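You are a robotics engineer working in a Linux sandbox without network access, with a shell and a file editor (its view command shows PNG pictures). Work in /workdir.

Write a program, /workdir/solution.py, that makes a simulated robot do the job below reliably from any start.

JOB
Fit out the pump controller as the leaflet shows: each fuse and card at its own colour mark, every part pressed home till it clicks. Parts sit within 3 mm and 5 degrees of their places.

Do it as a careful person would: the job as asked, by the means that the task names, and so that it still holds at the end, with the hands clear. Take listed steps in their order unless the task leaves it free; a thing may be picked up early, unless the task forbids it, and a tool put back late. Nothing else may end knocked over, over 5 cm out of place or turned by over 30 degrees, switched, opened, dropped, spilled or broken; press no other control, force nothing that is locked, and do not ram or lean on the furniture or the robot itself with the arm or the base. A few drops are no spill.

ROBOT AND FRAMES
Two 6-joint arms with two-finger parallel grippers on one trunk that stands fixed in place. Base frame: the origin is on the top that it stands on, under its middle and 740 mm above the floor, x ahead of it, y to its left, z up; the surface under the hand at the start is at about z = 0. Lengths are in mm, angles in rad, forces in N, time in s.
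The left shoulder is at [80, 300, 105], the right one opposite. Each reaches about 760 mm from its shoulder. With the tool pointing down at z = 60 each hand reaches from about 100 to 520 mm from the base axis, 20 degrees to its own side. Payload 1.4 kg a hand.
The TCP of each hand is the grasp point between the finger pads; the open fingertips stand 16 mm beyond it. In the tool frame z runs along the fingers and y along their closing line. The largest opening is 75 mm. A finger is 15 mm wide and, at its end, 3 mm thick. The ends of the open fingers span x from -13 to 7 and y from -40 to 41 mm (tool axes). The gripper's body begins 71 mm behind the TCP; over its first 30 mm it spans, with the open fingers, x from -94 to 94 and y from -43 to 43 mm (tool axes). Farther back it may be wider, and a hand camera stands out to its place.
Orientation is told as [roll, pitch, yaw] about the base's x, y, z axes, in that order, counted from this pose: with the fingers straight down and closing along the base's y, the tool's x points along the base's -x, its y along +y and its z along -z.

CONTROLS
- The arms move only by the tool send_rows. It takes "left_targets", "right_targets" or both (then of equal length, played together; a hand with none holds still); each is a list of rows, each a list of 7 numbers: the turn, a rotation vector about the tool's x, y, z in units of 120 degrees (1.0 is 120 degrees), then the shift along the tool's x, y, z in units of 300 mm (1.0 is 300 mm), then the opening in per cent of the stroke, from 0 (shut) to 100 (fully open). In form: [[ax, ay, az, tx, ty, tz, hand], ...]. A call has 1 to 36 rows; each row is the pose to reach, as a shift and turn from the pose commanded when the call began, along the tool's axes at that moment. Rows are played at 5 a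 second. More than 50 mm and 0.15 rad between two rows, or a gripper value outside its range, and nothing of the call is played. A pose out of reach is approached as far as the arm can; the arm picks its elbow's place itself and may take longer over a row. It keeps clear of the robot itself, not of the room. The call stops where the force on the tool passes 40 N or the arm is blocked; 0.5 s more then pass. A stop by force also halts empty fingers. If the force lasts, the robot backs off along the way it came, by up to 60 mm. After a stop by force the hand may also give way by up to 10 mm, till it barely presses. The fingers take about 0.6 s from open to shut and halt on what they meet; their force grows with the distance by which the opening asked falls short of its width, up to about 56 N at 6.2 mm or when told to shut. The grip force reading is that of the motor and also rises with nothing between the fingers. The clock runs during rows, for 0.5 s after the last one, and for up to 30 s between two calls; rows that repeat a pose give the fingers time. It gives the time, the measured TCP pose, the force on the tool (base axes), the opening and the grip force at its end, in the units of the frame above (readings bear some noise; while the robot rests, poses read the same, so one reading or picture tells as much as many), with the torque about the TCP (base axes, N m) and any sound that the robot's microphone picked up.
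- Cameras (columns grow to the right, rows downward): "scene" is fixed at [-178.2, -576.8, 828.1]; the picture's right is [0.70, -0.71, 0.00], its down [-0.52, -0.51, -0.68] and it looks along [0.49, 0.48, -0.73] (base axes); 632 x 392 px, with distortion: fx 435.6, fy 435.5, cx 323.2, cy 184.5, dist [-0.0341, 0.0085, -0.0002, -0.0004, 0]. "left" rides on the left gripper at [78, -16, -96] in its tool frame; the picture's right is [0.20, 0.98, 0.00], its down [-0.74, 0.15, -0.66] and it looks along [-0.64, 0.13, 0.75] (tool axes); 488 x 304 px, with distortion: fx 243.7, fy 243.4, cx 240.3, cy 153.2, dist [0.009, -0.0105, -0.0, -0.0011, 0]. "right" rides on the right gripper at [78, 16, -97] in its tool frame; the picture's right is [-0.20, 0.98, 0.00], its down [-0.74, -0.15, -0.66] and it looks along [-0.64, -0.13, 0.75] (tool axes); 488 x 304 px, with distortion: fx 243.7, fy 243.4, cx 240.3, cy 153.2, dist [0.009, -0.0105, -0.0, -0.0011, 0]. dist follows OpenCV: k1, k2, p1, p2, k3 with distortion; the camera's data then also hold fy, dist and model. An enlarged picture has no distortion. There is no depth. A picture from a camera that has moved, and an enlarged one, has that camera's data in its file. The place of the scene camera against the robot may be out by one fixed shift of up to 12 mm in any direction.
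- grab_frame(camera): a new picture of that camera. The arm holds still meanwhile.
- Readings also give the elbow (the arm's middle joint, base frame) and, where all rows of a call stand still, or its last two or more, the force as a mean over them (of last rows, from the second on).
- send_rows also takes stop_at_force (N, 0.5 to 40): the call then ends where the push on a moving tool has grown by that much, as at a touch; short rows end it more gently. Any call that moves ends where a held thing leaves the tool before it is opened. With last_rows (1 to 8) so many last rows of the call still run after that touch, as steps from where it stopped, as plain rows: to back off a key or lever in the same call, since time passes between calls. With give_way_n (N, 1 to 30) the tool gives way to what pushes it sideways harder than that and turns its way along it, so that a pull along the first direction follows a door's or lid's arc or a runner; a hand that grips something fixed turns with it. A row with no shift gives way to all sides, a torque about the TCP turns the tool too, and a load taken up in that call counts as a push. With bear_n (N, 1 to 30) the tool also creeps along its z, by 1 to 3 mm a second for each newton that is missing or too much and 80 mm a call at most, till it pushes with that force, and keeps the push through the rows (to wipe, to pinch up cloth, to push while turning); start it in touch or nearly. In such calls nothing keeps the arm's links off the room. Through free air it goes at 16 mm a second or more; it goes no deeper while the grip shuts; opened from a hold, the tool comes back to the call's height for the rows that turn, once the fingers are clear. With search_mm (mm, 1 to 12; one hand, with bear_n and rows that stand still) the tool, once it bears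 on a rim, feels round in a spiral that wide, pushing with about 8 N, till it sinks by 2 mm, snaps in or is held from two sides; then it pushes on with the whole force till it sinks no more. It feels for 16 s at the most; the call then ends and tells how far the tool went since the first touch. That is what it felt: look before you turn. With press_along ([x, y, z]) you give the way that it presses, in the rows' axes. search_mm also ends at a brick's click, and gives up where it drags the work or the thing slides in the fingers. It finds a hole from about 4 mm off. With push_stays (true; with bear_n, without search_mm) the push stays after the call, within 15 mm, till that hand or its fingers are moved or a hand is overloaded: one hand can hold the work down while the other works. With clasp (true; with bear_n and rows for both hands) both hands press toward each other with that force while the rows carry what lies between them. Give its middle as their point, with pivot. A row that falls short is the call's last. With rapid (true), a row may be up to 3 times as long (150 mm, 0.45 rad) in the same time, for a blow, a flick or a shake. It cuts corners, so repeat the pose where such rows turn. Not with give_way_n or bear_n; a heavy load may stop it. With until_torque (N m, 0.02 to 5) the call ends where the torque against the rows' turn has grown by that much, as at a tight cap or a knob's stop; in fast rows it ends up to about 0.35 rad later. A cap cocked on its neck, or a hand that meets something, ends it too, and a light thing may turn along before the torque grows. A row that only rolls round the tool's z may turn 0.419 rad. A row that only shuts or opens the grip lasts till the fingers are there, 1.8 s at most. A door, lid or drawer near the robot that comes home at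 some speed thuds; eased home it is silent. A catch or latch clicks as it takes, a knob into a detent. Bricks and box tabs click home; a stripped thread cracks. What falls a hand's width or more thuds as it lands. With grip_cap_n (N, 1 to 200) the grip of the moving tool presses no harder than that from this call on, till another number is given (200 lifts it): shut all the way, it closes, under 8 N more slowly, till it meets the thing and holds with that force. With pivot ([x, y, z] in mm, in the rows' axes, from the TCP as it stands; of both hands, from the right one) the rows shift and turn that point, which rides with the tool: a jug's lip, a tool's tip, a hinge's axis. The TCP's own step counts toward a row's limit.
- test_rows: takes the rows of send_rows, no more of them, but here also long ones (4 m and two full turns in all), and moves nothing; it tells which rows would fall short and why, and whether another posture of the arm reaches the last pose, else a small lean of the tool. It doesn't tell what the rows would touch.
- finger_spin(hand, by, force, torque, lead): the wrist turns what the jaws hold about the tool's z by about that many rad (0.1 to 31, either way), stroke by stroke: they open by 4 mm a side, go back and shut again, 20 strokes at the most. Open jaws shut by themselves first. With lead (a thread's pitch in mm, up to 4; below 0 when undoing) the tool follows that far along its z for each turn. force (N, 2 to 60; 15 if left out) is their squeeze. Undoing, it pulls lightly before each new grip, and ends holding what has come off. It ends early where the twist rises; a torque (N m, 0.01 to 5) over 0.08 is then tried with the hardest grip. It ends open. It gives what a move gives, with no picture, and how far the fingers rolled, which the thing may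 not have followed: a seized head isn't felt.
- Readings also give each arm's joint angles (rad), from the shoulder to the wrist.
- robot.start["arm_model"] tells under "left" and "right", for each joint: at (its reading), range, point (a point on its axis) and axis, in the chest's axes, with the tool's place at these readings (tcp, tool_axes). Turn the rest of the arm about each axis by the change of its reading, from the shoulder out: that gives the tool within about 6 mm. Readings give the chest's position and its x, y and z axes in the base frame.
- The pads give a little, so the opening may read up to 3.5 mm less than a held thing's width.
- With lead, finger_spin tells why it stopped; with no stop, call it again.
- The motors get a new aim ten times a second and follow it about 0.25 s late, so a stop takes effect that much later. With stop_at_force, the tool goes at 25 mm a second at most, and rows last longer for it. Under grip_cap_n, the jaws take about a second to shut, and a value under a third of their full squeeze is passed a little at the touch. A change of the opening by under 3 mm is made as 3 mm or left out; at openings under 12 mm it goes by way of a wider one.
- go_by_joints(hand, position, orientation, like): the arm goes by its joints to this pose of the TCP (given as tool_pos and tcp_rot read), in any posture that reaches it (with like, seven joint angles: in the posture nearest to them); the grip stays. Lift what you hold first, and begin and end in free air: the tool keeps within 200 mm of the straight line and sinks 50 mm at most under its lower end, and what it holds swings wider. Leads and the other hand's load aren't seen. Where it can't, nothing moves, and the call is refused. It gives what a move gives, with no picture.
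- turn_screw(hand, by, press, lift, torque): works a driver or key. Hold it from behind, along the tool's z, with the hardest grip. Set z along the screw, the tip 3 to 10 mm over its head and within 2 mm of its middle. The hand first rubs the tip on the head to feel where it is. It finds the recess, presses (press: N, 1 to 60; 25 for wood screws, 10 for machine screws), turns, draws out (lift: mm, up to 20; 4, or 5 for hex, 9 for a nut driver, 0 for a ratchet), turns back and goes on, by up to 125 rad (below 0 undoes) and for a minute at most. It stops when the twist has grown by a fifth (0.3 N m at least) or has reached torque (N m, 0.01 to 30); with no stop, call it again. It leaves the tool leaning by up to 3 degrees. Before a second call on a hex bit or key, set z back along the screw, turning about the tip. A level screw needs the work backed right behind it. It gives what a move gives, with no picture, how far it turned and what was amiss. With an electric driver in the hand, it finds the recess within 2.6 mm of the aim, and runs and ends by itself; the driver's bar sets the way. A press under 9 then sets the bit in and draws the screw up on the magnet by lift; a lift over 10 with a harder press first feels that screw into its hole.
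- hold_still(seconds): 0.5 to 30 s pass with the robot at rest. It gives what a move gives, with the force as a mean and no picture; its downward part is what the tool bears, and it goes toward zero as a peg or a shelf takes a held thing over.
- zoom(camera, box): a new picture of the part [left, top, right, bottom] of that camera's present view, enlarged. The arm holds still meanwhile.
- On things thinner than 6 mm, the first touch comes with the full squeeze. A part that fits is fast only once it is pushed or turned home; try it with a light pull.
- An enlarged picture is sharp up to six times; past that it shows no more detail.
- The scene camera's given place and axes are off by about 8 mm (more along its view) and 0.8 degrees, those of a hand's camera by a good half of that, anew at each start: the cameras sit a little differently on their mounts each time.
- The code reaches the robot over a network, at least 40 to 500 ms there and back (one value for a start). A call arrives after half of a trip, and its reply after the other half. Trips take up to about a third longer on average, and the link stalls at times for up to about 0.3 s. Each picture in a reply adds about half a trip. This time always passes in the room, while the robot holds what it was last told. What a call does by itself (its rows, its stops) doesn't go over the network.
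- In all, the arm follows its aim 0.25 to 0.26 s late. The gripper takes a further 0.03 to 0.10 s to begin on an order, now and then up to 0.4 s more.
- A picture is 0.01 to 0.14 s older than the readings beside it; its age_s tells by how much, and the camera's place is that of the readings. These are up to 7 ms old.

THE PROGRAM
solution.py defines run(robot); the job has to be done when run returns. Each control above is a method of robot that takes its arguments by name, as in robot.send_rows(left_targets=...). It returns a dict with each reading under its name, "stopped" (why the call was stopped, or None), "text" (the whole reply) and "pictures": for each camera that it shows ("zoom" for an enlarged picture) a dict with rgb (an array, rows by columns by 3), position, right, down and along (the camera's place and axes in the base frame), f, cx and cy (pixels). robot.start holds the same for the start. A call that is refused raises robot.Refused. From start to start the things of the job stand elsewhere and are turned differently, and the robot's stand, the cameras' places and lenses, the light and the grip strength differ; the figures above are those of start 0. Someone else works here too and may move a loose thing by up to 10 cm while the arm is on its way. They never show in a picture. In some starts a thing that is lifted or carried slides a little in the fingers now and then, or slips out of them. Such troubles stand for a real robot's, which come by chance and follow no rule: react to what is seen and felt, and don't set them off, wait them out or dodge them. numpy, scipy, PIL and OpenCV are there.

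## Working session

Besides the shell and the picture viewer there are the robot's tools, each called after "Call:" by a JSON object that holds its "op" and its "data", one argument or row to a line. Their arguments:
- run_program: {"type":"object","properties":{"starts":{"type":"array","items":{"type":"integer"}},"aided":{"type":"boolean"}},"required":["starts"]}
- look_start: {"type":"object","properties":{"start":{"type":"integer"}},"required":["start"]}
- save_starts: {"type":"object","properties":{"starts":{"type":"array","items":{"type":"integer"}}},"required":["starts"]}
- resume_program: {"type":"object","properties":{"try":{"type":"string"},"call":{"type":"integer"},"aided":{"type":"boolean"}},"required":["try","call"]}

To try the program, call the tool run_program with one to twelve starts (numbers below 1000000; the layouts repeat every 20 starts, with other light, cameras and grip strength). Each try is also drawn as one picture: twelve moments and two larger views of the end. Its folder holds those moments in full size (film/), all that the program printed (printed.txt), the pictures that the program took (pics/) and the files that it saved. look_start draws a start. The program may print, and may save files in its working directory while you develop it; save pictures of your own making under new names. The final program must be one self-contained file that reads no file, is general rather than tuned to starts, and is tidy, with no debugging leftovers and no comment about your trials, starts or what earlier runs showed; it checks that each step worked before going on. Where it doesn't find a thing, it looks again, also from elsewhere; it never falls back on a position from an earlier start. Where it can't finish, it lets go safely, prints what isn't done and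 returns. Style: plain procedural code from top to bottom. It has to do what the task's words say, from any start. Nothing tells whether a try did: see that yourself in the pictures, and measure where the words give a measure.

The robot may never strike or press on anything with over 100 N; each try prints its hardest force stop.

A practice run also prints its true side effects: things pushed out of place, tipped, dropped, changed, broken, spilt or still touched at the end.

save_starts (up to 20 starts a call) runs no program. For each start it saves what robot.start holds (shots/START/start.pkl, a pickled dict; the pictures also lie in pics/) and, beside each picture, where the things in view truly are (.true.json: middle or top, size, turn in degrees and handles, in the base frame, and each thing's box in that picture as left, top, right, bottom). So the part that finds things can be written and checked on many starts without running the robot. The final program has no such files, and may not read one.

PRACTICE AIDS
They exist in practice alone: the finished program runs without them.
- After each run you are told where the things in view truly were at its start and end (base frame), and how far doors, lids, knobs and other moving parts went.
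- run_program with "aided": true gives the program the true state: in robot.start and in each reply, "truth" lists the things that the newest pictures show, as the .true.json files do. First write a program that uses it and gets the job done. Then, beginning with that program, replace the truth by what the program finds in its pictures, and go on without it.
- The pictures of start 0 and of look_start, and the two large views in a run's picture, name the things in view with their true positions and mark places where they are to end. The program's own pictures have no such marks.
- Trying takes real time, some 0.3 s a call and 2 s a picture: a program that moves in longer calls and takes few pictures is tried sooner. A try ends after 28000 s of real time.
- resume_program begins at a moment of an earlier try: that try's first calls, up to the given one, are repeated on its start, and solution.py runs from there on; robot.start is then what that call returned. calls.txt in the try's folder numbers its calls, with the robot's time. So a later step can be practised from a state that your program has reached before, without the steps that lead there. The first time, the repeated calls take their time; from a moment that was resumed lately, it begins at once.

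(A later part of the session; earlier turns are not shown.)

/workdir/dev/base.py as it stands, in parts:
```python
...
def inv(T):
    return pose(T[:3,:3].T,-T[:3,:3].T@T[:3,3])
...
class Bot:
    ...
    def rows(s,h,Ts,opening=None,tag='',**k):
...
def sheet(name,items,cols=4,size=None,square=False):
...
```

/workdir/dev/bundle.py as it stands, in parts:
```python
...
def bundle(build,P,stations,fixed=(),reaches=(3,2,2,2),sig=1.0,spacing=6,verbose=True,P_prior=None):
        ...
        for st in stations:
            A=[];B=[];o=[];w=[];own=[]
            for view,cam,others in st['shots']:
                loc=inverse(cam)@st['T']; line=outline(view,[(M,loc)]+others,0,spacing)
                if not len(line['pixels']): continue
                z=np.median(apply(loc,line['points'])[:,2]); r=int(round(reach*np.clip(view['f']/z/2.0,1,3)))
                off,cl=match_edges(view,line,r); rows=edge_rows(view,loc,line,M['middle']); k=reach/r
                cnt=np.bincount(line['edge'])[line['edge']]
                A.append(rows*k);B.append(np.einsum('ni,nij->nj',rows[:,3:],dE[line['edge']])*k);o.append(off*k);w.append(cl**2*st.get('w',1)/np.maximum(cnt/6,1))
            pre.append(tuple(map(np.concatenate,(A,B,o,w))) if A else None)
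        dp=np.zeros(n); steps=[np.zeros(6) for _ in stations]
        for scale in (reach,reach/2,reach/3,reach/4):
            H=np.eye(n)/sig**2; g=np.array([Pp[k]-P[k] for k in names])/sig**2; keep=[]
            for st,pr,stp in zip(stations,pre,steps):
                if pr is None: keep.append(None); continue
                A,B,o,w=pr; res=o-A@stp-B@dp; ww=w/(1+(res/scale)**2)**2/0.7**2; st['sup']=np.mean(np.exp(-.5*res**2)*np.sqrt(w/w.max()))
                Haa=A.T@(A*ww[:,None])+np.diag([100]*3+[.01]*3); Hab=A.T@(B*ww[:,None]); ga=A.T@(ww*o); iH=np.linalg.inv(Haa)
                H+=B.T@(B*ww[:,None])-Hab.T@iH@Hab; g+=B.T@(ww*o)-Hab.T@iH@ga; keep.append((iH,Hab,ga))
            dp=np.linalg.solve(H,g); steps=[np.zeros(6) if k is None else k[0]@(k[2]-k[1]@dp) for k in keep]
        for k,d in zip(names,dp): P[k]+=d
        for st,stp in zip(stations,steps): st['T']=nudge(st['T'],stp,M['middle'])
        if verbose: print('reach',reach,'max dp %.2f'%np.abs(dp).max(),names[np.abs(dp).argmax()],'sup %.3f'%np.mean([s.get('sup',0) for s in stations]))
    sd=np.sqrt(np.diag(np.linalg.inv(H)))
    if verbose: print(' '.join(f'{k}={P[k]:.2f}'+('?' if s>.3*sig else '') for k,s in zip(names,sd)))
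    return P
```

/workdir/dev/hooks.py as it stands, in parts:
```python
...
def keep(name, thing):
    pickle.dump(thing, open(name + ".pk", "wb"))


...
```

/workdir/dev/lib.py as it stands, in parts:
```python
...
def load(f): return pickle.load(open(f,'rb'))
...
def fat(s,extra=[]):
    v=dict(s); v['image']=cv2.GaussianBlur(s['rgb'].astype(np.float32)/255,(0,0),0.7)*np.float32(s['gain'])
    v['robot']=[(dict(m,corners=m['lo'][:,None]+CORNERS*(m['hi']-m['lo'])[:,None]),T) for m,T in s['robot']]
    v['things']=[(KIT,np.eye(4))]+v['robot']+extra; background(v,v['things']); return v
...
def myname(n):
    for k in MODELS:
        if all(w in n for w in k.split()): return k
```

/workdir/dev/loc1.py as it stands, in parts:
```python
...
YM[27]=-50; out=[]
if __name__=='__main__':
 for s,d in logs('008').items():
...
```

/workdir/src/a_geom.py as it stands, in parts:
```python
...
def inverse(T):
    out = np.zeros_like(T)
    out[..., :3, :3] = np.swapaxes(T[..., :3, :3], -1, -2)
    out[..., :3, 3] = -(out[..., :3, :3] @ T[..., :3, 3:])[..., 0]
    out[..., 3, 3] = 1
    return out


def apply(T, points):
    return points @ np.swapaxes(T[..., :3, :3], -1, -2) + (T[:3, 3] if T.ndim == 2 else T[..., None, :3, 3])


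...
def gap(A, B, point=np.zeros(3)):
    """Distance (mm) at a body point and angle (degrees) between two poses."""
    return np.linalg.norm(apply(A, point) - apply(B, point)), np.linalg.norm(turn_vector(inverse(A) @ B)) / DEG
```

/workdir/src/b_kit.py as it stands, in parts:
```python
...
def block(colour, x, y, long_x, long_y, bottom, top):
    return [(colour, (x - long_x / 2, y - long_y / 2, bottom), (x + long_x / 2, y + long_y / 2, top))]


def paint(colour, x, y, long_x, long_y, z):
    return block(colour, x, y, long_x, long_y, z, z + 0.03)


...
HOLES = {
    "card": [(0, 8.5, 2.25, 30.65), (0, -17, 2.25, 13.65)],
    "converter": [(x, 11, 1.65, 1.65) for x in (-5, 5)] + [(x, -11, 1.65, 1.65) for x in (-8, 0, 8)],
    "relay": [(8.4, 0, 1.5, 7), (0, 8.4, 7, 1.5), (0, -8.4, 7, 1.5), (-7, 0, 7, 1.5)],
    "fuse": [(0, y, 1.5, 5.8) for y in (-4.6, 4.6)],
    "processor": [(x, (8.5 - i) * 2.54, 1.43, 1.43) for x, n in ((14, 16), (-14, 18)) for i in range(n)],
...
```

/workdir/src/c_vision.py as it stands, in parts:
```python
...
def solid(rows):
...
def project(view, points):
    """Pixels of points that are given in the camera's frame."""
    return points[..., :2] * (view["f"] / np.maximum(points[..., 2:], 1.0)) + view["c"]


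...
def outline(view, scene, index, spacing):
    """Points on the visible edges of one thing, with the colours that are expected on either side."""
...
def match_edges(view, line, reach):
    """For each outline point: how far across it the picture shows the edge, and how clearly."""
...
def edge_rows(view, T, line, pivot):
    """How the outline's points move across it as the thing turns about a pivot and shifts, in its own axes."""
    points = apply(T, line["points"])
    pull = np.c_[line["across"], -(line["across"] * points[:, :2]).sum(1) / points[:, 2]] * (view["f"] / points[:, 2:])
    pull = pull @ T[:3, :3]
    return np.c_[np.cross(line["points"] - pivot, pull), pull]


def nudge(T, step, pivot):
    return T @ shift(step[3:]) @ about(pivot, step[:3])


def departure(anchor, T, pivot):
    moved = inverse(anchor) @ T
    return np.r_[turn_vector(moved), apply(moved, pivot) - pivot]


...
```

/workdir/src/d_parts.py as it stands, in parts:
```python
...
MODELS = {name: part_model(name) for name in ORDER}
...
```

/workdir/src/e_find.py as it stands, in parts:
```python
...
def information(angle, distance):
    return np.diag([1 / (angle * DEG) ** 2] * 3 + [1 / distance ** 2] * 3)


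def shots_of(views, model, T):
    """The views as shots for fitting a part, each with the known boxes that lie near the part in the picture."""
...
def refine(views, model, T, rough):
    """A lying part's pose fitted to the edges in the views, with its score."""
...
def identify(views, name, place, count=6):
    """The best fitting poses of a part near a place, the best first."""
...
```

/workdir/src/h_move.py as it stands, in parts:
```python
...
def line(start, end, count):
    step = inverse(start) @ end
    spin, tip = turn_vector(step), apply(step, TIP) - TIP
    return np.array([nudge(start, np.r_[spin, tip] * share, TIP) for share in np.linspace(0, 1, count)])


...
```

View /workdir/start0/pics/000_scene.png

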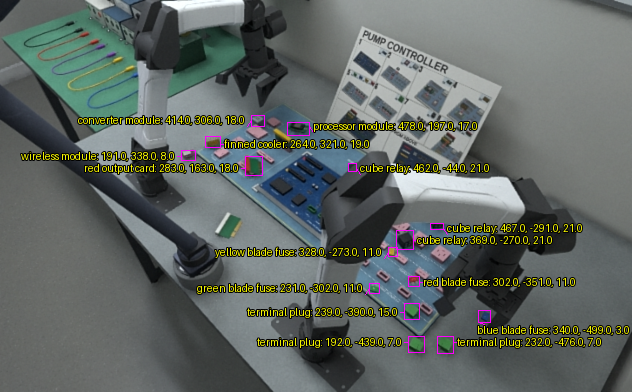

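```bash
cd /workdir/dev && cat > fitparts.py <<'EOF'
exec(open("lib.py").read())
groups={}
for s in (2,4,8,12):
    for n,P,v in load(f'../runs/010_start{s}/close.pk'):
        groups.setdefault((s,n,tuple(P)),[]).append(v)
out=[]
for (s,n,P),vs in groups.items():
    name=myname(n); P=np.array(P); m=MODELS[name]
    views=[fat(v) for v in vs]; c=[]
    for i in range(len(views)):
        f=identify([views[i]],name,P,8)[0]
        c.append(refine(views,m,f['T'],False))
    b=max(c,key=lambda f:f['score'])
    c=[b]+[refine(views,m,b['T']@t,False) for t in m['mistakes']]
    b=max(c,key=lambda f:f['score']); b=refine(views,m,b['T'],False)
    print(s,n,P,[v['fixed'] for v in vs],'col %.2f sup %.2f clr %.1f'%(b['colour'],b['support'],b['clearance']),b['T'][2,:3])
    out.append(dict(s=s,name=name,P=P,T=b['T'],vs=vs,sup=b['support'],col=b['colour']))
pickle.dump(out,open('groups.pkl','wb'))
EOF
time python fitparts.py; grep -n "def sheet" -A12 base.py
```

```text
2 wireless module [-110.  365.   16.] [np.True_, np.True_, np.True_, np.True_] col 1.38 sup 0.30 clr 1.6 [-0.04  0.01  1.  ]
2 finned cooler [-217.  308.   11.] [False, False, False, np.True_] col 2.09 sup 0.44 clr -1.8 [ 0.01 -0.01  1.  ]
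2 processor module [112. 298.  20.] [np.True_, np.True_, np.True_, np.True_] col 2.01 sup 0.34 clr -6.1 [0.04 0.01 1.  ]
2 converter module [185. 251.  18.] [np.True_, np.True_, np.True_, np.True_] col 0.78 sup 0.17 clr 0.5 [ 0.11 -0.29  0.95]
2 cube relay [161. -13.  21.] [np.True_, np.True_, np.False_] col 2.45 sup 0.38 clr -1.2 [ 0.01 -1.   -0.03]
2 terminal plug [-158. -210.    7.] [np.True_, np.True_, np.True_] col 2.81 sup 0.52 clr -0.7 [1. 0. 0.]
2 cube relay [ 114. -225.   21.] [np.True_, np.False_, np.True_] col 2.57 sup 0.45 clr -1.0 [-0.01 -1.   -0.05]
2 terminal plug [ -91. -233.   15.] [np.True_, np.True_, np.True_] col 2.79 sup 0.54 clr -0.2 [ 1. -0.  0.]
4 converter module [ 39. 365.  18.] [np.True_, np.True_, np.True_, np.True_] col 1.58 sup 0.31 clr -0.3 [0.   0.04 1.  ]
4 finned cooler [-196.  334.   11.] [False, np.False_, False, False] col 2.24 sup 0.47 clr -2.1 [ 0.01 -0.01  1.  ]
4 wireless module [-36. 304.  16.] [np.True_, np.True_, np.True_, np.True_] col 1.56 sup 0.32 clr -1.1 [-0.03 -0.05  1.  ]
4 processor module [137. 249.  17.] [np.True_, np.True_, np.True_, np.True_] col 2.10 sup 0.37 clr -0.3 [ 0. -0.  1.]
4 terminal plug [-121. -147.   15.] [np.True_, np.True_] col 2.89 sup 0.49 clr 0.1 [ 1.   -0.01 -0.  ]
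4 cube relay [ 174. -162.   21.] [np.True_, np.True_, np.True_] col 2.29 sup 0.48 clr -0.6 [ 0.01 -1.   -0.04]
4 cube relay [  95. -259.   21.] [np.True_, np.True_, np.False_] col 2.36 sup 0.49 clr -9.7 [-0.01 -1.   -0.  ]
4 terminal plug [  19. -294.   15.] [np.True_, np.True_, np.True_] col 2.70 sup 0.52 clr 0.3 [1.   0.   0.02]
8 wireless module [-125.  339.   11.] [np.True_, np.True_, np.True_, np.True_] col 0.98 sup 0.36 clr -0.5 [-0.   -0.44  0.9 ]
8 finned cooler [ -9. 322.  20.] [np.True_, np.True_, np.True_, np.True_] col 1.95 sup 0.49 clr -8.5 [ 0.01 -0.01  1.  ]
8 converter module [149. 313.  18.] [np.True_, np.True_, np.True_, np.True_] col 1.19 sup 0.29 clr -1.3 [-0.18 -0.18  0.97]
8 processor module [153. 260.  17.] [np.True_, np.True_, np.True_, np.True_] col 1.83 sup 0.36 clr -0.1 [0.02 0.01 1.  ]
8 cube relay [126. -21.  21.] [np.True_, np.True_, np.True_] col 2.70 sup 0.57 clr -0.7 [-0.   -1.   -0.01]
8 terminal plug [ -29. -188.   15.] [np.True_, np.True_, np.True_] col 2.60 sup 0.50 clr 0.0 [ 1. -0.  0.]
8 cube relay [ 122. -228.   21.] [np.True_, np.True_, np.True_] col 2.64 sup 0.60 clr -1.0 [-0.   -1.   -0.02]
8 terminal plug [-158. -256.    7.] [np.True_, np.True_] col 2.30 sup 0.43 clr 2.6 [1.   0.   0.01]
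12 finned cooler [-127.  404.   11.] [np.True_, np.True_, np.True_, False] col 2.33 sup 0.49 clr -0.9 [-1.   -0.01 -0.04]
12 wireless module [-26. 382.  16.] [np.True_, np.True_, np.True_, np.True_] col 1.14 sup 0.36 clr 0.6 [-0.01  0.02  1.  ]
12 processor module [ 37. 377.  18.] [np.True_, np.True_, np.True_] col 1.78 sup 0.39 clr 0.7 [-0.01  0.07  1.  ]
12 converter module [162. 375.  18.] [np.True_, np.True_, np.True_] col 1.61 sup 0.27 clr -0.3 [ 0.19 -0.15  0.97]
12 red output card [-22. 201.  22.] [np.True_, np.True_, np.True_, np.True_] col 2.57 sup 0.51 clr -0.0 [ 0.97 -0.05  0.22]
12 terminal plug [-137. -111.    8.] [np.True_, np.True_, np.True_] col 2.80 sup 0.40 clr -1.3 [ 0.77 -0.01  0.64]
12 cube relay [ 126. -194.   21.] [np.True_, np.True_, np.True_] col 2.61 sup 0.56 clr -0.4 [ 0.   -1.   -0.02]
12 cube relay [ 106. -263.   21.] [np.True_, np.False_, np.True_] col 2.24 sup 0.39 clr -1.2 [ 0.   -1.   -0.03]
12 terminal plug [-143. -334.    7.] [np.True_, np.True_, np.True_] col 2.83 sup 0.44 clr -0.2 [ 1.   -0.    0.02]
104:def sheet(name,items,cols=4,size=None,square=False):
105-    ims=[]
106-    for lab,im in items:
107-        im=im[:,:,::-1].copy(); h,w=im.shape[:2]
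108-        if square: im=im[:,(w-h)//2:(w+h)//2]
109-        im=cv2.resize(im,size or items[0][1].shape[1::-1],interpolation=cv2.INTER_AREA)
110-        cv2.putText(im,str(lab),(3,15),0,.5,(0,255,255),1); ims.append(im)
111-    while len(ims)%cols: ims.append(ims[0]*0)
112-    cv2.imwrite(name,np.vstack([np.hstack(ims[i:i+cols]) for i in range(0,len(ims),cols)]))
113-def pics(run,sel):
114-    return [(f'{s}/{i}',e['r']['pictures']['zoom']['rgb']) for s,d in logs(run).items() for i,e in enumerate(d['log']) if e['name']=='zoom' and sel(e['tag'],s)]
real	0m55.565s
user	0m54.892s
sys	0m0.608s
```

```bash
cd /workdir/dev && cat >> lib.py <<'EOF'
def crop(view,model,T,size=240,overlay=True,pad=1.15):
    loc=inverse(view['camera'])@T; c=apply(loc,model['middle']); u=project(view,c); r=np.linalg.norm(model['size'])/2*view['f']/np.linalg.norm(c)*pad
    k=size/(2*r); M=np.array([[k,0,size/2-k*u[0]],[0,k,size/2-k*u[1]]])
    im=cv2.warpAffine(view['rgb'],M,(size,size),flags=cv2.INTER_CUBIC)
    im=np.uint8(255*np.clip(im/255*1.15,0,1)**0.8)
    if overlay:
        for p in outline(view,[(model,loc)],0,max(2,5/k))['pixels']:
            a=M@np.r_[p,1]; cv2.circle(im,(int(a[0]+.5),int(a[1]+.5)),0,(255,255,0))
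    return im
EOF
cat > t.py <<'EOF'
exec(open("lib.py").read())
G=load('groups.pkl'); items=[]
for name in ('converter','wireless'):
  for g in G:
    if g['name']==name and g['s'] in (4,8,12):
        for v in g['vs'][:4] if g['s']!=12 else g['vs'][:2]: items.append((g['s'],crop(v,MODELS[name],g['T'],300)))
sheet('../v/a.png',items,5)
EOF
python t.py
```

```text
(no output)
```

View /workdir/v/a.png

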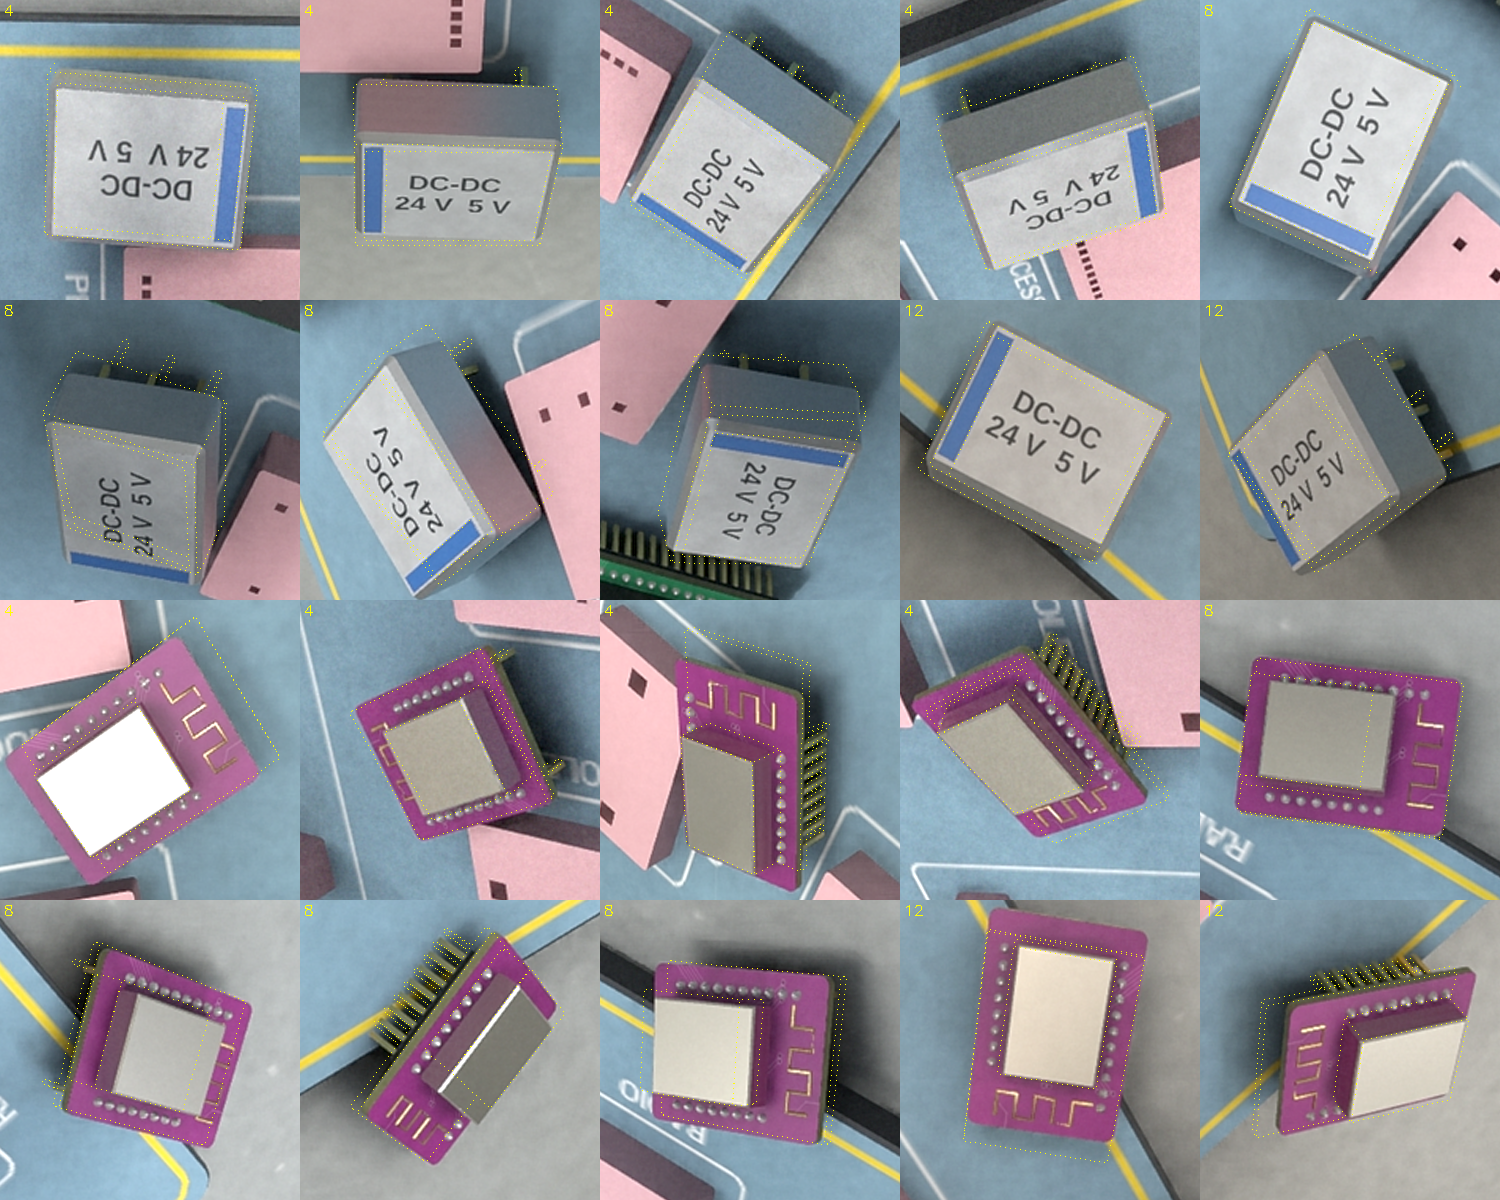

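```bash
cd /workdir/dev && cat > parts0.py <<'EOF'
def side_paint(colour,x,y0,y1,z0,z1): return [(colour,(min(x,x+np.sign(x)*.03),y0,z0),(max(x,x+np.sign(x)*.03),y1,z1))]
PP={
'fuse':dict(bx=4.4,by=18,bz=10,hx=5.2,hy=19.1,hz=12.3,lx=.8,ly=5.2,lz=6.7,lc=4.6),
'plug':dict(tx=6.4,ty=18.8,tz=8,x0=-9,x1=5,x2=-7,mz=12,by=20.3,bz=15,sx=-1,sw=3.2,wz=6.5,ww=3.4,wh=3.4,sp=5.08),
'relay':dict(ox=0,b=26,bz=2.5,c=25.4,cz=26,lt=.8,lw=6.3,lz=11,la=8.4,lb=8.4,lc=-7,sx=-9.3,sw=2.2,sl=16),
'card':dict(t=1.6,py=63,pz=27,hx=12,hy=64,hz=36,lz=8,l1=30,l2=13,c1=8.5,c2=-17,hc=0),
'converter':dict(bx=25,by=32,bz=12,pw=1,pz=8,lx=23,ly=30,sw=3,sx=21,sy=12.7),
'wireless':dict(x0=-17,x1=17,by=25,bz=1.6,c0=-14,c1=5,cy=16,cz=8,pw=.8,pz=8),
'processor':dict(bx=34,y0=-28,y1=28,bz=1.6,kx=22,ky=40,kz=10,lx=15,ly=16,pw=.8,pz=8,ux=8,u0=22,u1=29,uz=5,kh=3.65),
'cooler':dict(bx=22,by=38,bz=3,ft=1.2,fy=38,fz=15,pw=3,pz=6)}
import os,pickle
if os.path.exists('/workdir/dev/PP2.pkl'):
    for k,p in pickle.load(open('/workdir/dev/PP2.pkl','rb')).items(): PP[k].update({a:b for a,b in p.items() if a in PP[k]})
def part_rows(kind,p,own='red'):
    if kind=='fuse': return block(own,0,0,p['bx'],p['by'],0,p['bz'])+block(own,0,0,p['hx'],p['hy'],p['bz'],p['hz'])+sum([block('steel',0,s*p['lc'],p['lx'],p['ly'],-p['lz'],0) for s in(-1,1)],[])
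    if kind=='plug':
        R=block('green',0,0,p['tx'],p['ty'],-p['tz'],0)+block('green',(p['x0']+p['x1'])/2,0,p['x1']-p['x0'],p['by'],0,p['mz'])+block('green',(p['x2']+p['x1'])/2,0,p['x1']-p['x2'],p['by'],p['mz'],p['bz'])
        for i in range(4):
            y=(i-1.5)*p['sp']; R+=paint('pit',p['sx'],y,p['sw'],p['sw'],p['bz'])+side_paint('pit',p['x0'],y-p['ww']/2,y+p['ww']/2,p['wz']-p['wh']/2,p['wz']+p['wh']/2)
        return R
    if kind=='relay':
        R=block('grey',p['ox'],0,p['b'],p['b'],0,p['bz'])+block('black',p['ox'],0,p['c'],p['c'],p['bz'],p['cz'])+paint('orange',p['sx'],0,p['sw'],p['sl'],p['cz'])
        for x,y,a,b in((p['la'],0,'lt','lw'),(0,p['lb'],'lw','lt'),(0,-p['lb'],'lw','lt'),(p['lc'],0,'lw','lt')): R+=block('steel',x,y,p[a],p[b],-p['lz'],0)
        return R
    if kind=='card':
        R=block('card',0,0,p['t'],p['py'],0,p['pz'])+block(own,p['hc'],0,p['hx'],p['hy'],p['pz'],p['hz'])
        return R+block('gold',0,p['c1'],p['t'],p['l1'],-p['lz'],0)+block('gold',0,p['c2'],p['t'],p['l2'],-p['lz'],0)
    def pins(k): return sum([block('gold',x,y,p['pw'],p['pw'],-p['pz'],0) for x,y,_,_ in HOLES[k]],[])
    if kind=='converter':
        return block('grey',0,0,p['bx'],p['by'],0,p['bz'])+paint('white',0,0,p['lx'],p['ly'],p['bz'])+paint('blue',0,p['sy'],p['sx'],p['sw'],p['bz']+.03)+pins(kind)
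    if kind=='wireless':
        c=((p['c0']+p['c1'])/2,0,p['c1']-p['c0'],p['cy'])
        return block('purple',(p['x0']+p['x1'])/2,0,p['x1']-p['x0'],p['by'],0,p['bz'])+block('purple',*c,p['bz'],p['cz'])+paint('steel',*c,p['cz'])+pins(kind)
    if kind=='processor':
        R=block('card',0,(p['y0']+p['y1'])/2,p['bx'],p['y1']-p['y0'],0,p['bz'])+block('black',0,0,p['kx'],p['ky'],p['bz'],p['kz'])+paint('steel',0,0,p['lx'],p['ly'],p['kz'])
        return R+sum([paint('hole',0,y,p['kh'],p['kh'],p['kz']) for y in(-15.5,15.5)],[])+block('steel',0,(p['u0']+p['u1'])/2,p['ux'],p['u1']-p['u0'],p['bz'],p['uz'])+pins(kind)
    if kind=='cooler':
        return block('brass',0,0,p['bx'],p['by'],0,p['bz'])+sum([block('brass',0,(i-4)*(p['fy']-p['ft'])/8,p['bx'],p['ft'],p['bz'],p['fz']) for i in range(9)],[])+sum([block('black',0,y,p['pw'],p['pw'],-p['pz'],0) for y in(-15.5,15.5)],[])
EOF
cat > bundle2.py <<'EOF'
exec(open("lib.py").read())
def bundle(build,P,stations,fixed=(),reaches=(4,3,3,2,2,2),sig=1.5,spacing=6):
    """station: dict(T, anchor, shots); each with its own pose, weakly tied to its anchor"""
    names=[k for k in P if k not in fixed]; n=len(names); Pp=dict(P); P=dict(P); pri=information(3,1.0)
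    for reach in reaches:
        M=solid(build(P)); dE=np.stack([(solid(build({**P,k:P[k]+1e-3}))['ends']-M['ends']).mean(1)/1e-3 for k in names],-1)
        pre=[]
        for st in stations:
            view,cam,others=st['shot']; loc=inverse(cam)@st['T']; line=outline(view,[(M,loc)]+others,0,spacing)
            if not len(line['pixels']): pre.append(None); continue
            z=np.median(apply(loc,line['points'])[:,2]); r=int(round(reach*np.clip(view['f']/z/2.0,1,3)))
            off,cl=match_edges(view,line,r); rows=edge_rows(view,loc,line,M['middle']); k=reach/r
            cnt=np.bincount(line['edge'])[line['edge']]
            pre.append((rows*k,np.einsum('ni,nij->nj',rows[:,3:],dE[line['edge']])*k,off*k,cl**2/np.maximum(cnt/6,1)))
        dp=np.zeros(n); steps=[np.zeros(6) for _ in stations]
        for scale in (reach,reach/2,reach/3,reach/4):
            H=np.eye(n)/sig**2; g=np.array([Pp[k]-P[k] for k in names])/sig**2; keep=[]
            for st,pr,stp in zip(stations,pre,steps):
                if pr is None: keep.append(None); continue
                A,B,o,w=pr; res=o-A@stp-B@dp; ww=w/(1+(res/scale)**2)**2/0.7**2; st['sup']=np.mean(np.exp(-.5*res**2)*np.sqrt(w/w.max()))
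                Haa=A.T@(A*ww[:,None])+pri; Hab=A.T@(B*ww[:,None]); ga=A.T@(ww*o)-pri@departure(st['anchor'],st['T'],M['middle']); iH=np.linalg.inv(Haa)
                H+=B.T@(B*ww[:,None])-Hab.T@iH@Hab; g+=B.T@(ww*o)-Hab.T@iH@ga; keep.append((iH,Hab,ga))
            dp=np.linalg.solve(H,g); steps=[np.zeros(6) if k is None else k[0]@(k[2]-k[1]@dp) for k in keep]
        for k,d in zip(names,dp): P[k]+=d
        for st,stp in zip(stations,steps): st['T']=nudge(st['T'],stp,M['middle'])
    sd=np.sqrt(np.diag(np.linalg.inv(H)))
    print('sup %.3f'%np.mean([s.get('sup',0) for s in stations]),' '.join(f'{k}={P[k]:.2f}'+('?' if s>.3 else '') for k,s in zip(names,sd)))
    return P
if __name__=='__main__':
  G=load('groups.pkl'); out=load('PP2.pkl') if os.path.exists('PP2.pkl') else {}
  for kind in sys.argv[1:]:
    sts=[]
    for g in G:
        if g['name'].split()[-1]!=kind: continue
        m=MODELS[g['name']]; views=[fat(v) for v in g['vs']]
        fits=[identify([v],g['name'],g['P'],8)[0] for v in views]
        # best common pose among fixed views
        fx=[v for v in views if v['fixed']] or views
        b=max([refine(fx,m,f['T'],False) for f in fits],key=lambda f:f['score']); b=refine(fx,m,b['T'],False)
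        g['T']=b['T']
        for v,f in zip(views,fits):
            f=max([refine([v],m,b['T'],False),refine([v],m,b['T'],True)]+([f] if gap(f['T'],b['T'])[1]<12 else []),key=lambda f:f['score'])
            if v['fixed'] and f['support']>.25: sts.append(dict(T=f['T'],anchor=b['T'],shot=shots_of([v],m,b['T'])[0],s=g['s']))
        own=g['name'].split()[0]
    print(kind,len(sts),end=' ')
    fixed={'relay':('la','lb','lc'),'card':('c1','c2'),'plug':('sp',),'fuse':('lc',)}.get(kind,())
    out[kind]=bundle(lambda p:part_rows(kind,p,own),PP[kind],sts,fixed)
    M=solid(part_rows(kind,out[kind],own))
    sheet(f'../v/{kind}.png',[(st['s'],crop(st['shot'][0],M,st['T'],300)) for st in sts[:15]],5)
  pickle.dump(out,open('PP2.pkl','wb'))
EOF
time python bundle2.py converter wireless processor cooler plug relay card; python bundle2.py converter wireless processor cooler plug relay card
```

```text
converter 15 sup 0.481 bx=23.23 by=29.82 bz=12.57 pw=-1.08 pz=8.26? lx=22.86 ly=29.79 sw=2.82 sx=21.04 sy=12.87
wireless 16 sup 0.560 x0=-18.30 x1=15.77 by=24.96 bz=2.32 c0=-14.26 c1=5.59 cy=14.83 cz=7.17 pw=1.36 pz=6.92?
processor 15 sup 0.485 bx=34.10 y0=-26.49 y1=29.42 bz=2.23 kx=21.98 ky=38.01 kz=9.19 lx=17.20 ly=17.17 pw=1.35 pz=6.29 ux=7.36 u0=21.94 u1=29.60 uz=4.42 kh=3.68
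cooler 8 sup 0.645 bx=21.93 by=37.91 bz=2.85 ft=1.58 fy=38.13 fz=14.73 pw=3.02 pz=5.93?
plug 21 sup 0.545 tx=6.34 ty=18.78 tz=7.86 x0=-8.89 x1=5.05 x2=-8.41 mz=12.00? by=20.30 bz=15.04 sx=-1.12 sw=3.24 wz=6.50? ww=3.40? wh=3.40?
relay 20 sup 0.648 ox=0.05 b=25.59 bz=2.96 c=25.38 cz=25.90 lt=0.82 lw=6.50 lz=10.93 sx=-10.91 sw=1.32? sl=16.70?
card 4 sup 0.460 t=1.54? py=64.27? pz=26.92 hx=10.79? hy=63.55? hz=35.85 lz=7.70 l1=30.28? l2=13.35? hc=-0.02?
converter 15 sup 0.477 bx=23.03 by=30.47 bz=12.79 pw=-0.03? pz=8.26? lx=22.82 ly=29.87 sw=2.82 sx=20.99 sy=12.92
wireless 16 sup 0.559 x0=-18.31 x1=15.69 by=24.93 bz=1.92 c0=-14.25 c1=5.56 cy=14.79 cz=6.77 pw=1.40 pz=7.12?
processor 15 sup 0.489 bx=34.04 y0=-26.24 y1=29.52 bz=2.03 kx=21.97 ky=38.04 kz=8.90 lx=17.19 ly=17.19 pw=1.34 pz=5.88 ux=7.21 u0=21.99 u1=29.69 uz=4.14 kh=3.68
cooler 8 sup 0.646 bx=21.90 by=37.90 bz=2.84 ft=1.58 fy=38.09 fz=14.66 pw=3.02 pz=5.96?
plug 21 sup 0.545 tx=6.32 ty=18.79 tz=7.85 x0=-8.89 x1=5.05 x2=-8.46 mz=12.00? by=20.31 bz=15.05 sx=-1.13 sw=3.26 wz=6.50? ww=3.40? wh=3.40?
relay 20 sup 0.647 ox=0.03 b=25.48 bz=2.98 c=25.19 cz=25.91 lt=0.82 lw=6.48 lz=10.89 sx=-11.06 sw=1.74 sl=16.82?
card 4 sup 0.459 t=1.44? py=64.30? pz=26.87 hx=10.65? hy=63.54? hz=35.81 lz=7.68 l1=30.31? l2=13.37? hc=-0.09?
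real	0m57.220s
user	0m56.755s
sys	0m0.444s
```

```bash
cd /workdir/dev && python - <<'EOF'
import cv2,numpy as np
ims=[cv2.imread(f'../v/{k}.png')[:600] for k in('converter','processor')]+[cv2.imread('../v/card.png')[:300]]
cv2.imwrite('../v/a.png',np.vstack(ims))
EOF
python - <<'EOF'
import json,glob
S={}
for f in glob.glob('/workdir/shots/*/pics/*.true.json'):
    for t in json.load(open(f)) if isinstance(json.load(open(f)),list) else json.load(open(f)).get('things',[]):
        S.setdefault(t['name'],set()).add(tuple(t.get('size',[])))
for k,v in S.items(): print(k,list(v)[:3])
EOF
```

```text
converter module [(32.0, 25.0, 20.0)]
wireless module [(25.0, 34.0, 16.0)]
processor module [(56.0, 34.0, 18.0)]
finned cooler [(38.0, 22.0, 21.0)]
red blade fuse [(19.0, 5.0, 19.0)]
yellow blade fuse [(19.0, 5.0, 19.0)]
blue blade fuse [(19.0, 5.0, 19.0)]
green blade fuse [(19.0, 5.0, 19.0)]
terminal plug [(20.0, 14.0, 23.0)]
cube relay [(26.0, 26.0, 37.0)]
red output card [(64.0, 12.0, 44.0)]
white sensor card [(64.0, 12.0, 44.0)]
```

View /workdir/v/a.png

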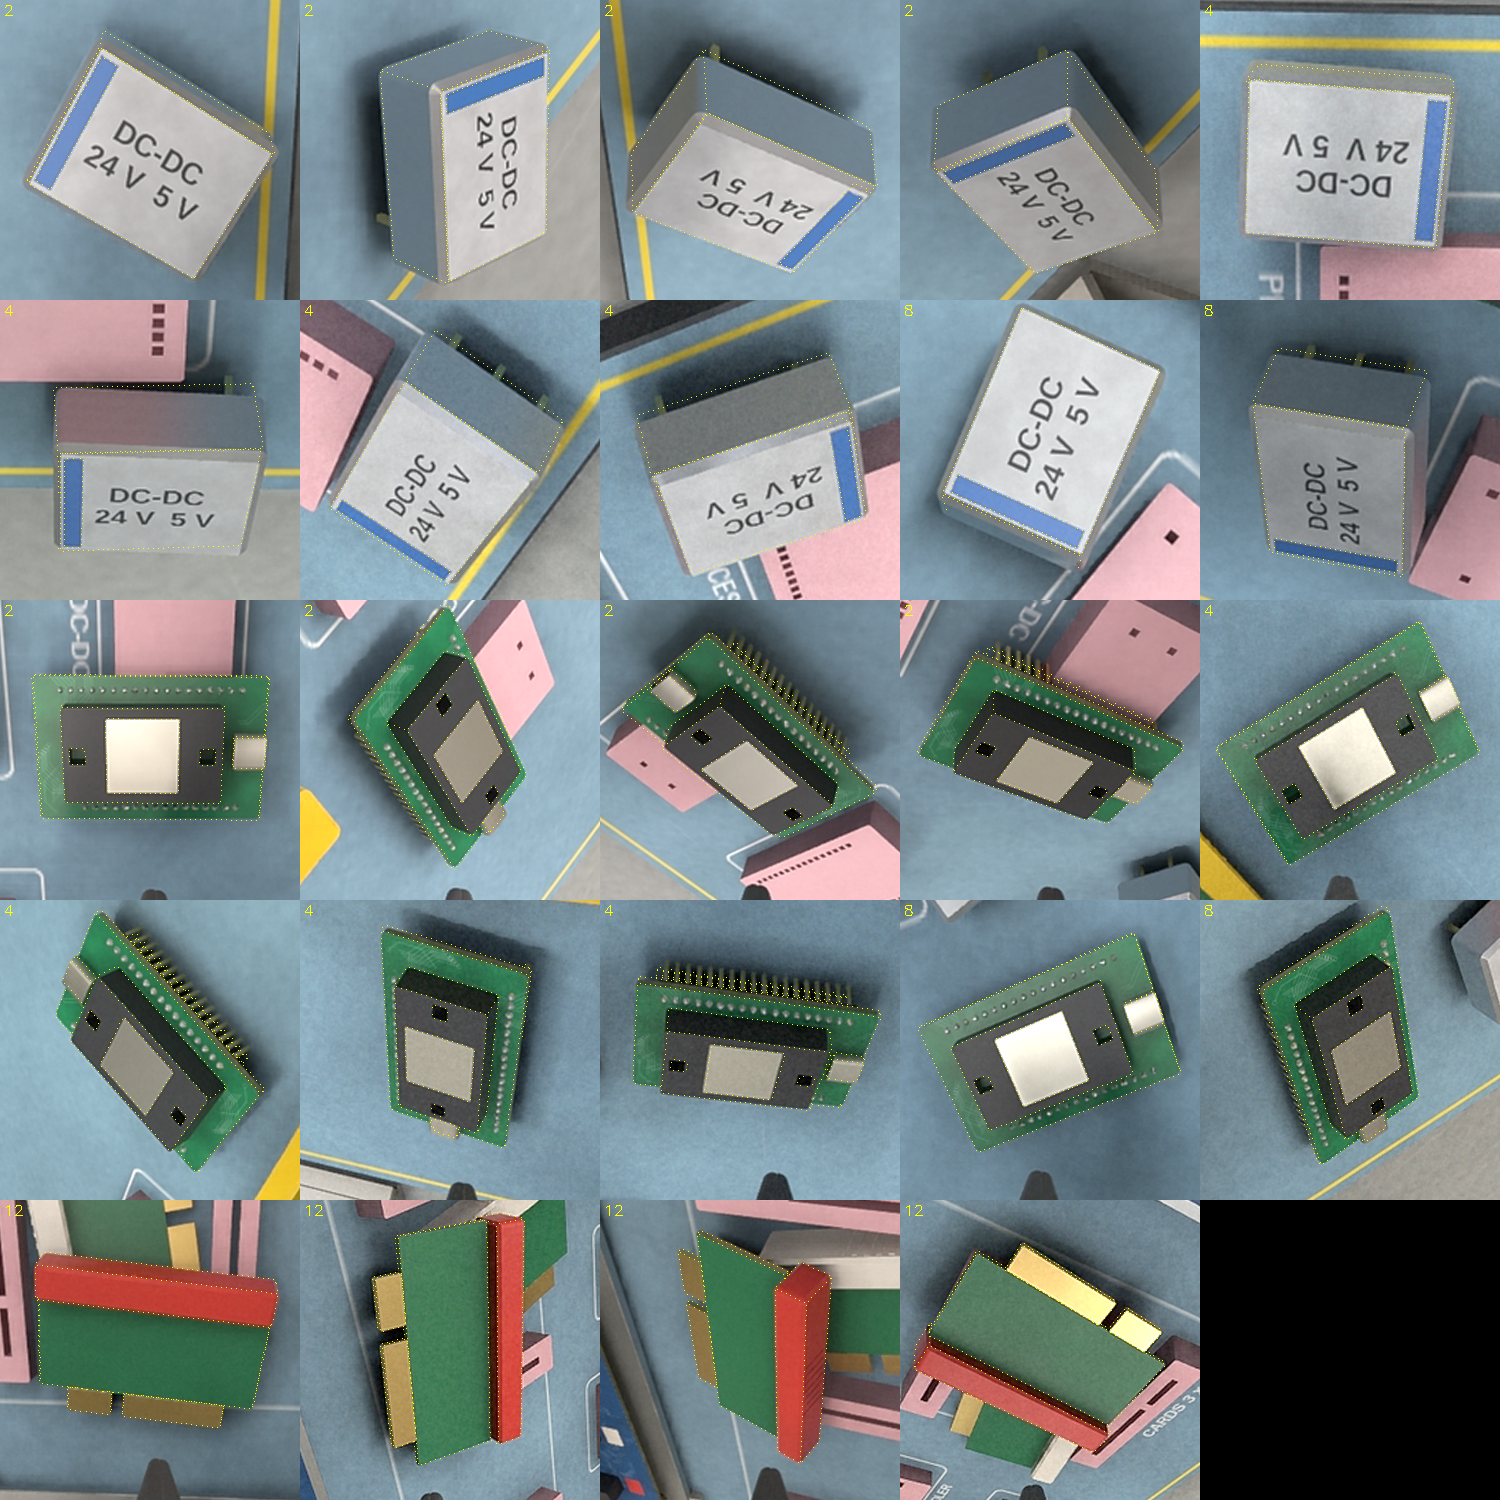

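```bash
cd /workdir/dev && python - <<'EOF'
import cv2,numpy as np
ims=[cv2.imread(f'../v/{k}.png')[:n] for k,n in(('wireless',300),('plug',600),('relay',600))]
cv2.imwrite('../v/a.png',np.vstack(ims))
EOF
cat > t.py <<'EOF'
exec(open("lib.py").read())
for g in load('groups.pkl'):
    if g['name'] in('wireless','processor','cooler','converter'):
        m=MODELS[g['name']]; views=[fat(v) for v in g['vs'] if v['fixed']]
        if len(views)<3: continue
        b=max([refine(views,m,identify([v],g['name'],g['P'])[0]['T'],False) for v in views],key=lambda f:f['score']); b=refine(views,m,b['T'],False)
        print(g['name'],g['P'],b['T'][:3,3],b['T'][2,:3],apply(b['T'],m['middle']),'%.2f'%b['support'])
EOF
python t.py
```

```text
wireless [-110.  365.   16.] [-111.42  365.2    17.15] [ 0.   -0.01  1.  ] [-110.16  364.85   16.99] 0.56
processor [112. 298.  20.] [109.05 297.73  20.35] [-0. -0.  1.] [110.78 297.73  21.87] 0.52
converter [185. 251.  18.] [184.63 250.92  14.11] [0.07 0.01 1.  ] [184.57 250.78  16.4 ] 0.36
converter [ 39. 365.  18.] [ 38.66 365.68  14.35] [-0.08  0.    1.  ] [ 38.65 365.5   16.63] 0.47
wireless [-36. 304.  16.] [-35.59 302.72  17.26] [-0.  0.  1.] [-36.11 303.92  17.1 ] 0.52
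processor [137. 249.  17.] [135.09 249.14  16.76] [-0.01  0.    1.  ] [136.78 248.83  18.3 ] 0.50
wireless [-125.  339.   11.] [-126.02  339.53   12.55] [-0.   -0.41  0.91] [-125.43  338.36   12.41] 0.56
cooler [ -9. 322.  20.] [ -9.44 321.66  15.67] [-0.   -0.01  1.  ] [ -9.44 321.7   20.02] 0.63
converter [149. 313.  18.] [147.88 312.69  15.65] [-0.02  0.01  1.  ] [147.93 312.69  17.94] 0.57
processor [153. 260.  17.] [150.58 260.28  17.3 ] [-0.    0.01  1.  ] [152.29 260.37  18.84] 0.53
cooler [-127.  404.   11.] [-124.95  399.65   10.72] [ 1.    0.   -0.03] [-127.05  403.45   10.58] 0.61
wireless [-26. 382.  16.] [-25.36 381.    17.11] [0. 0. 1.] [-26.38 381.81  16.95] 0.58
processor [ 37. 377.  18.] [ 36.47 378.43  17.59] [0.   0.08 1.  ] [ 36.64 376.83  19.24] 0.55
converter [162. 375.  18.] [161.22 374.89  15.17] [-0.01 -0.    1.  ] [161.23 374.87  17.46] 0.58
```

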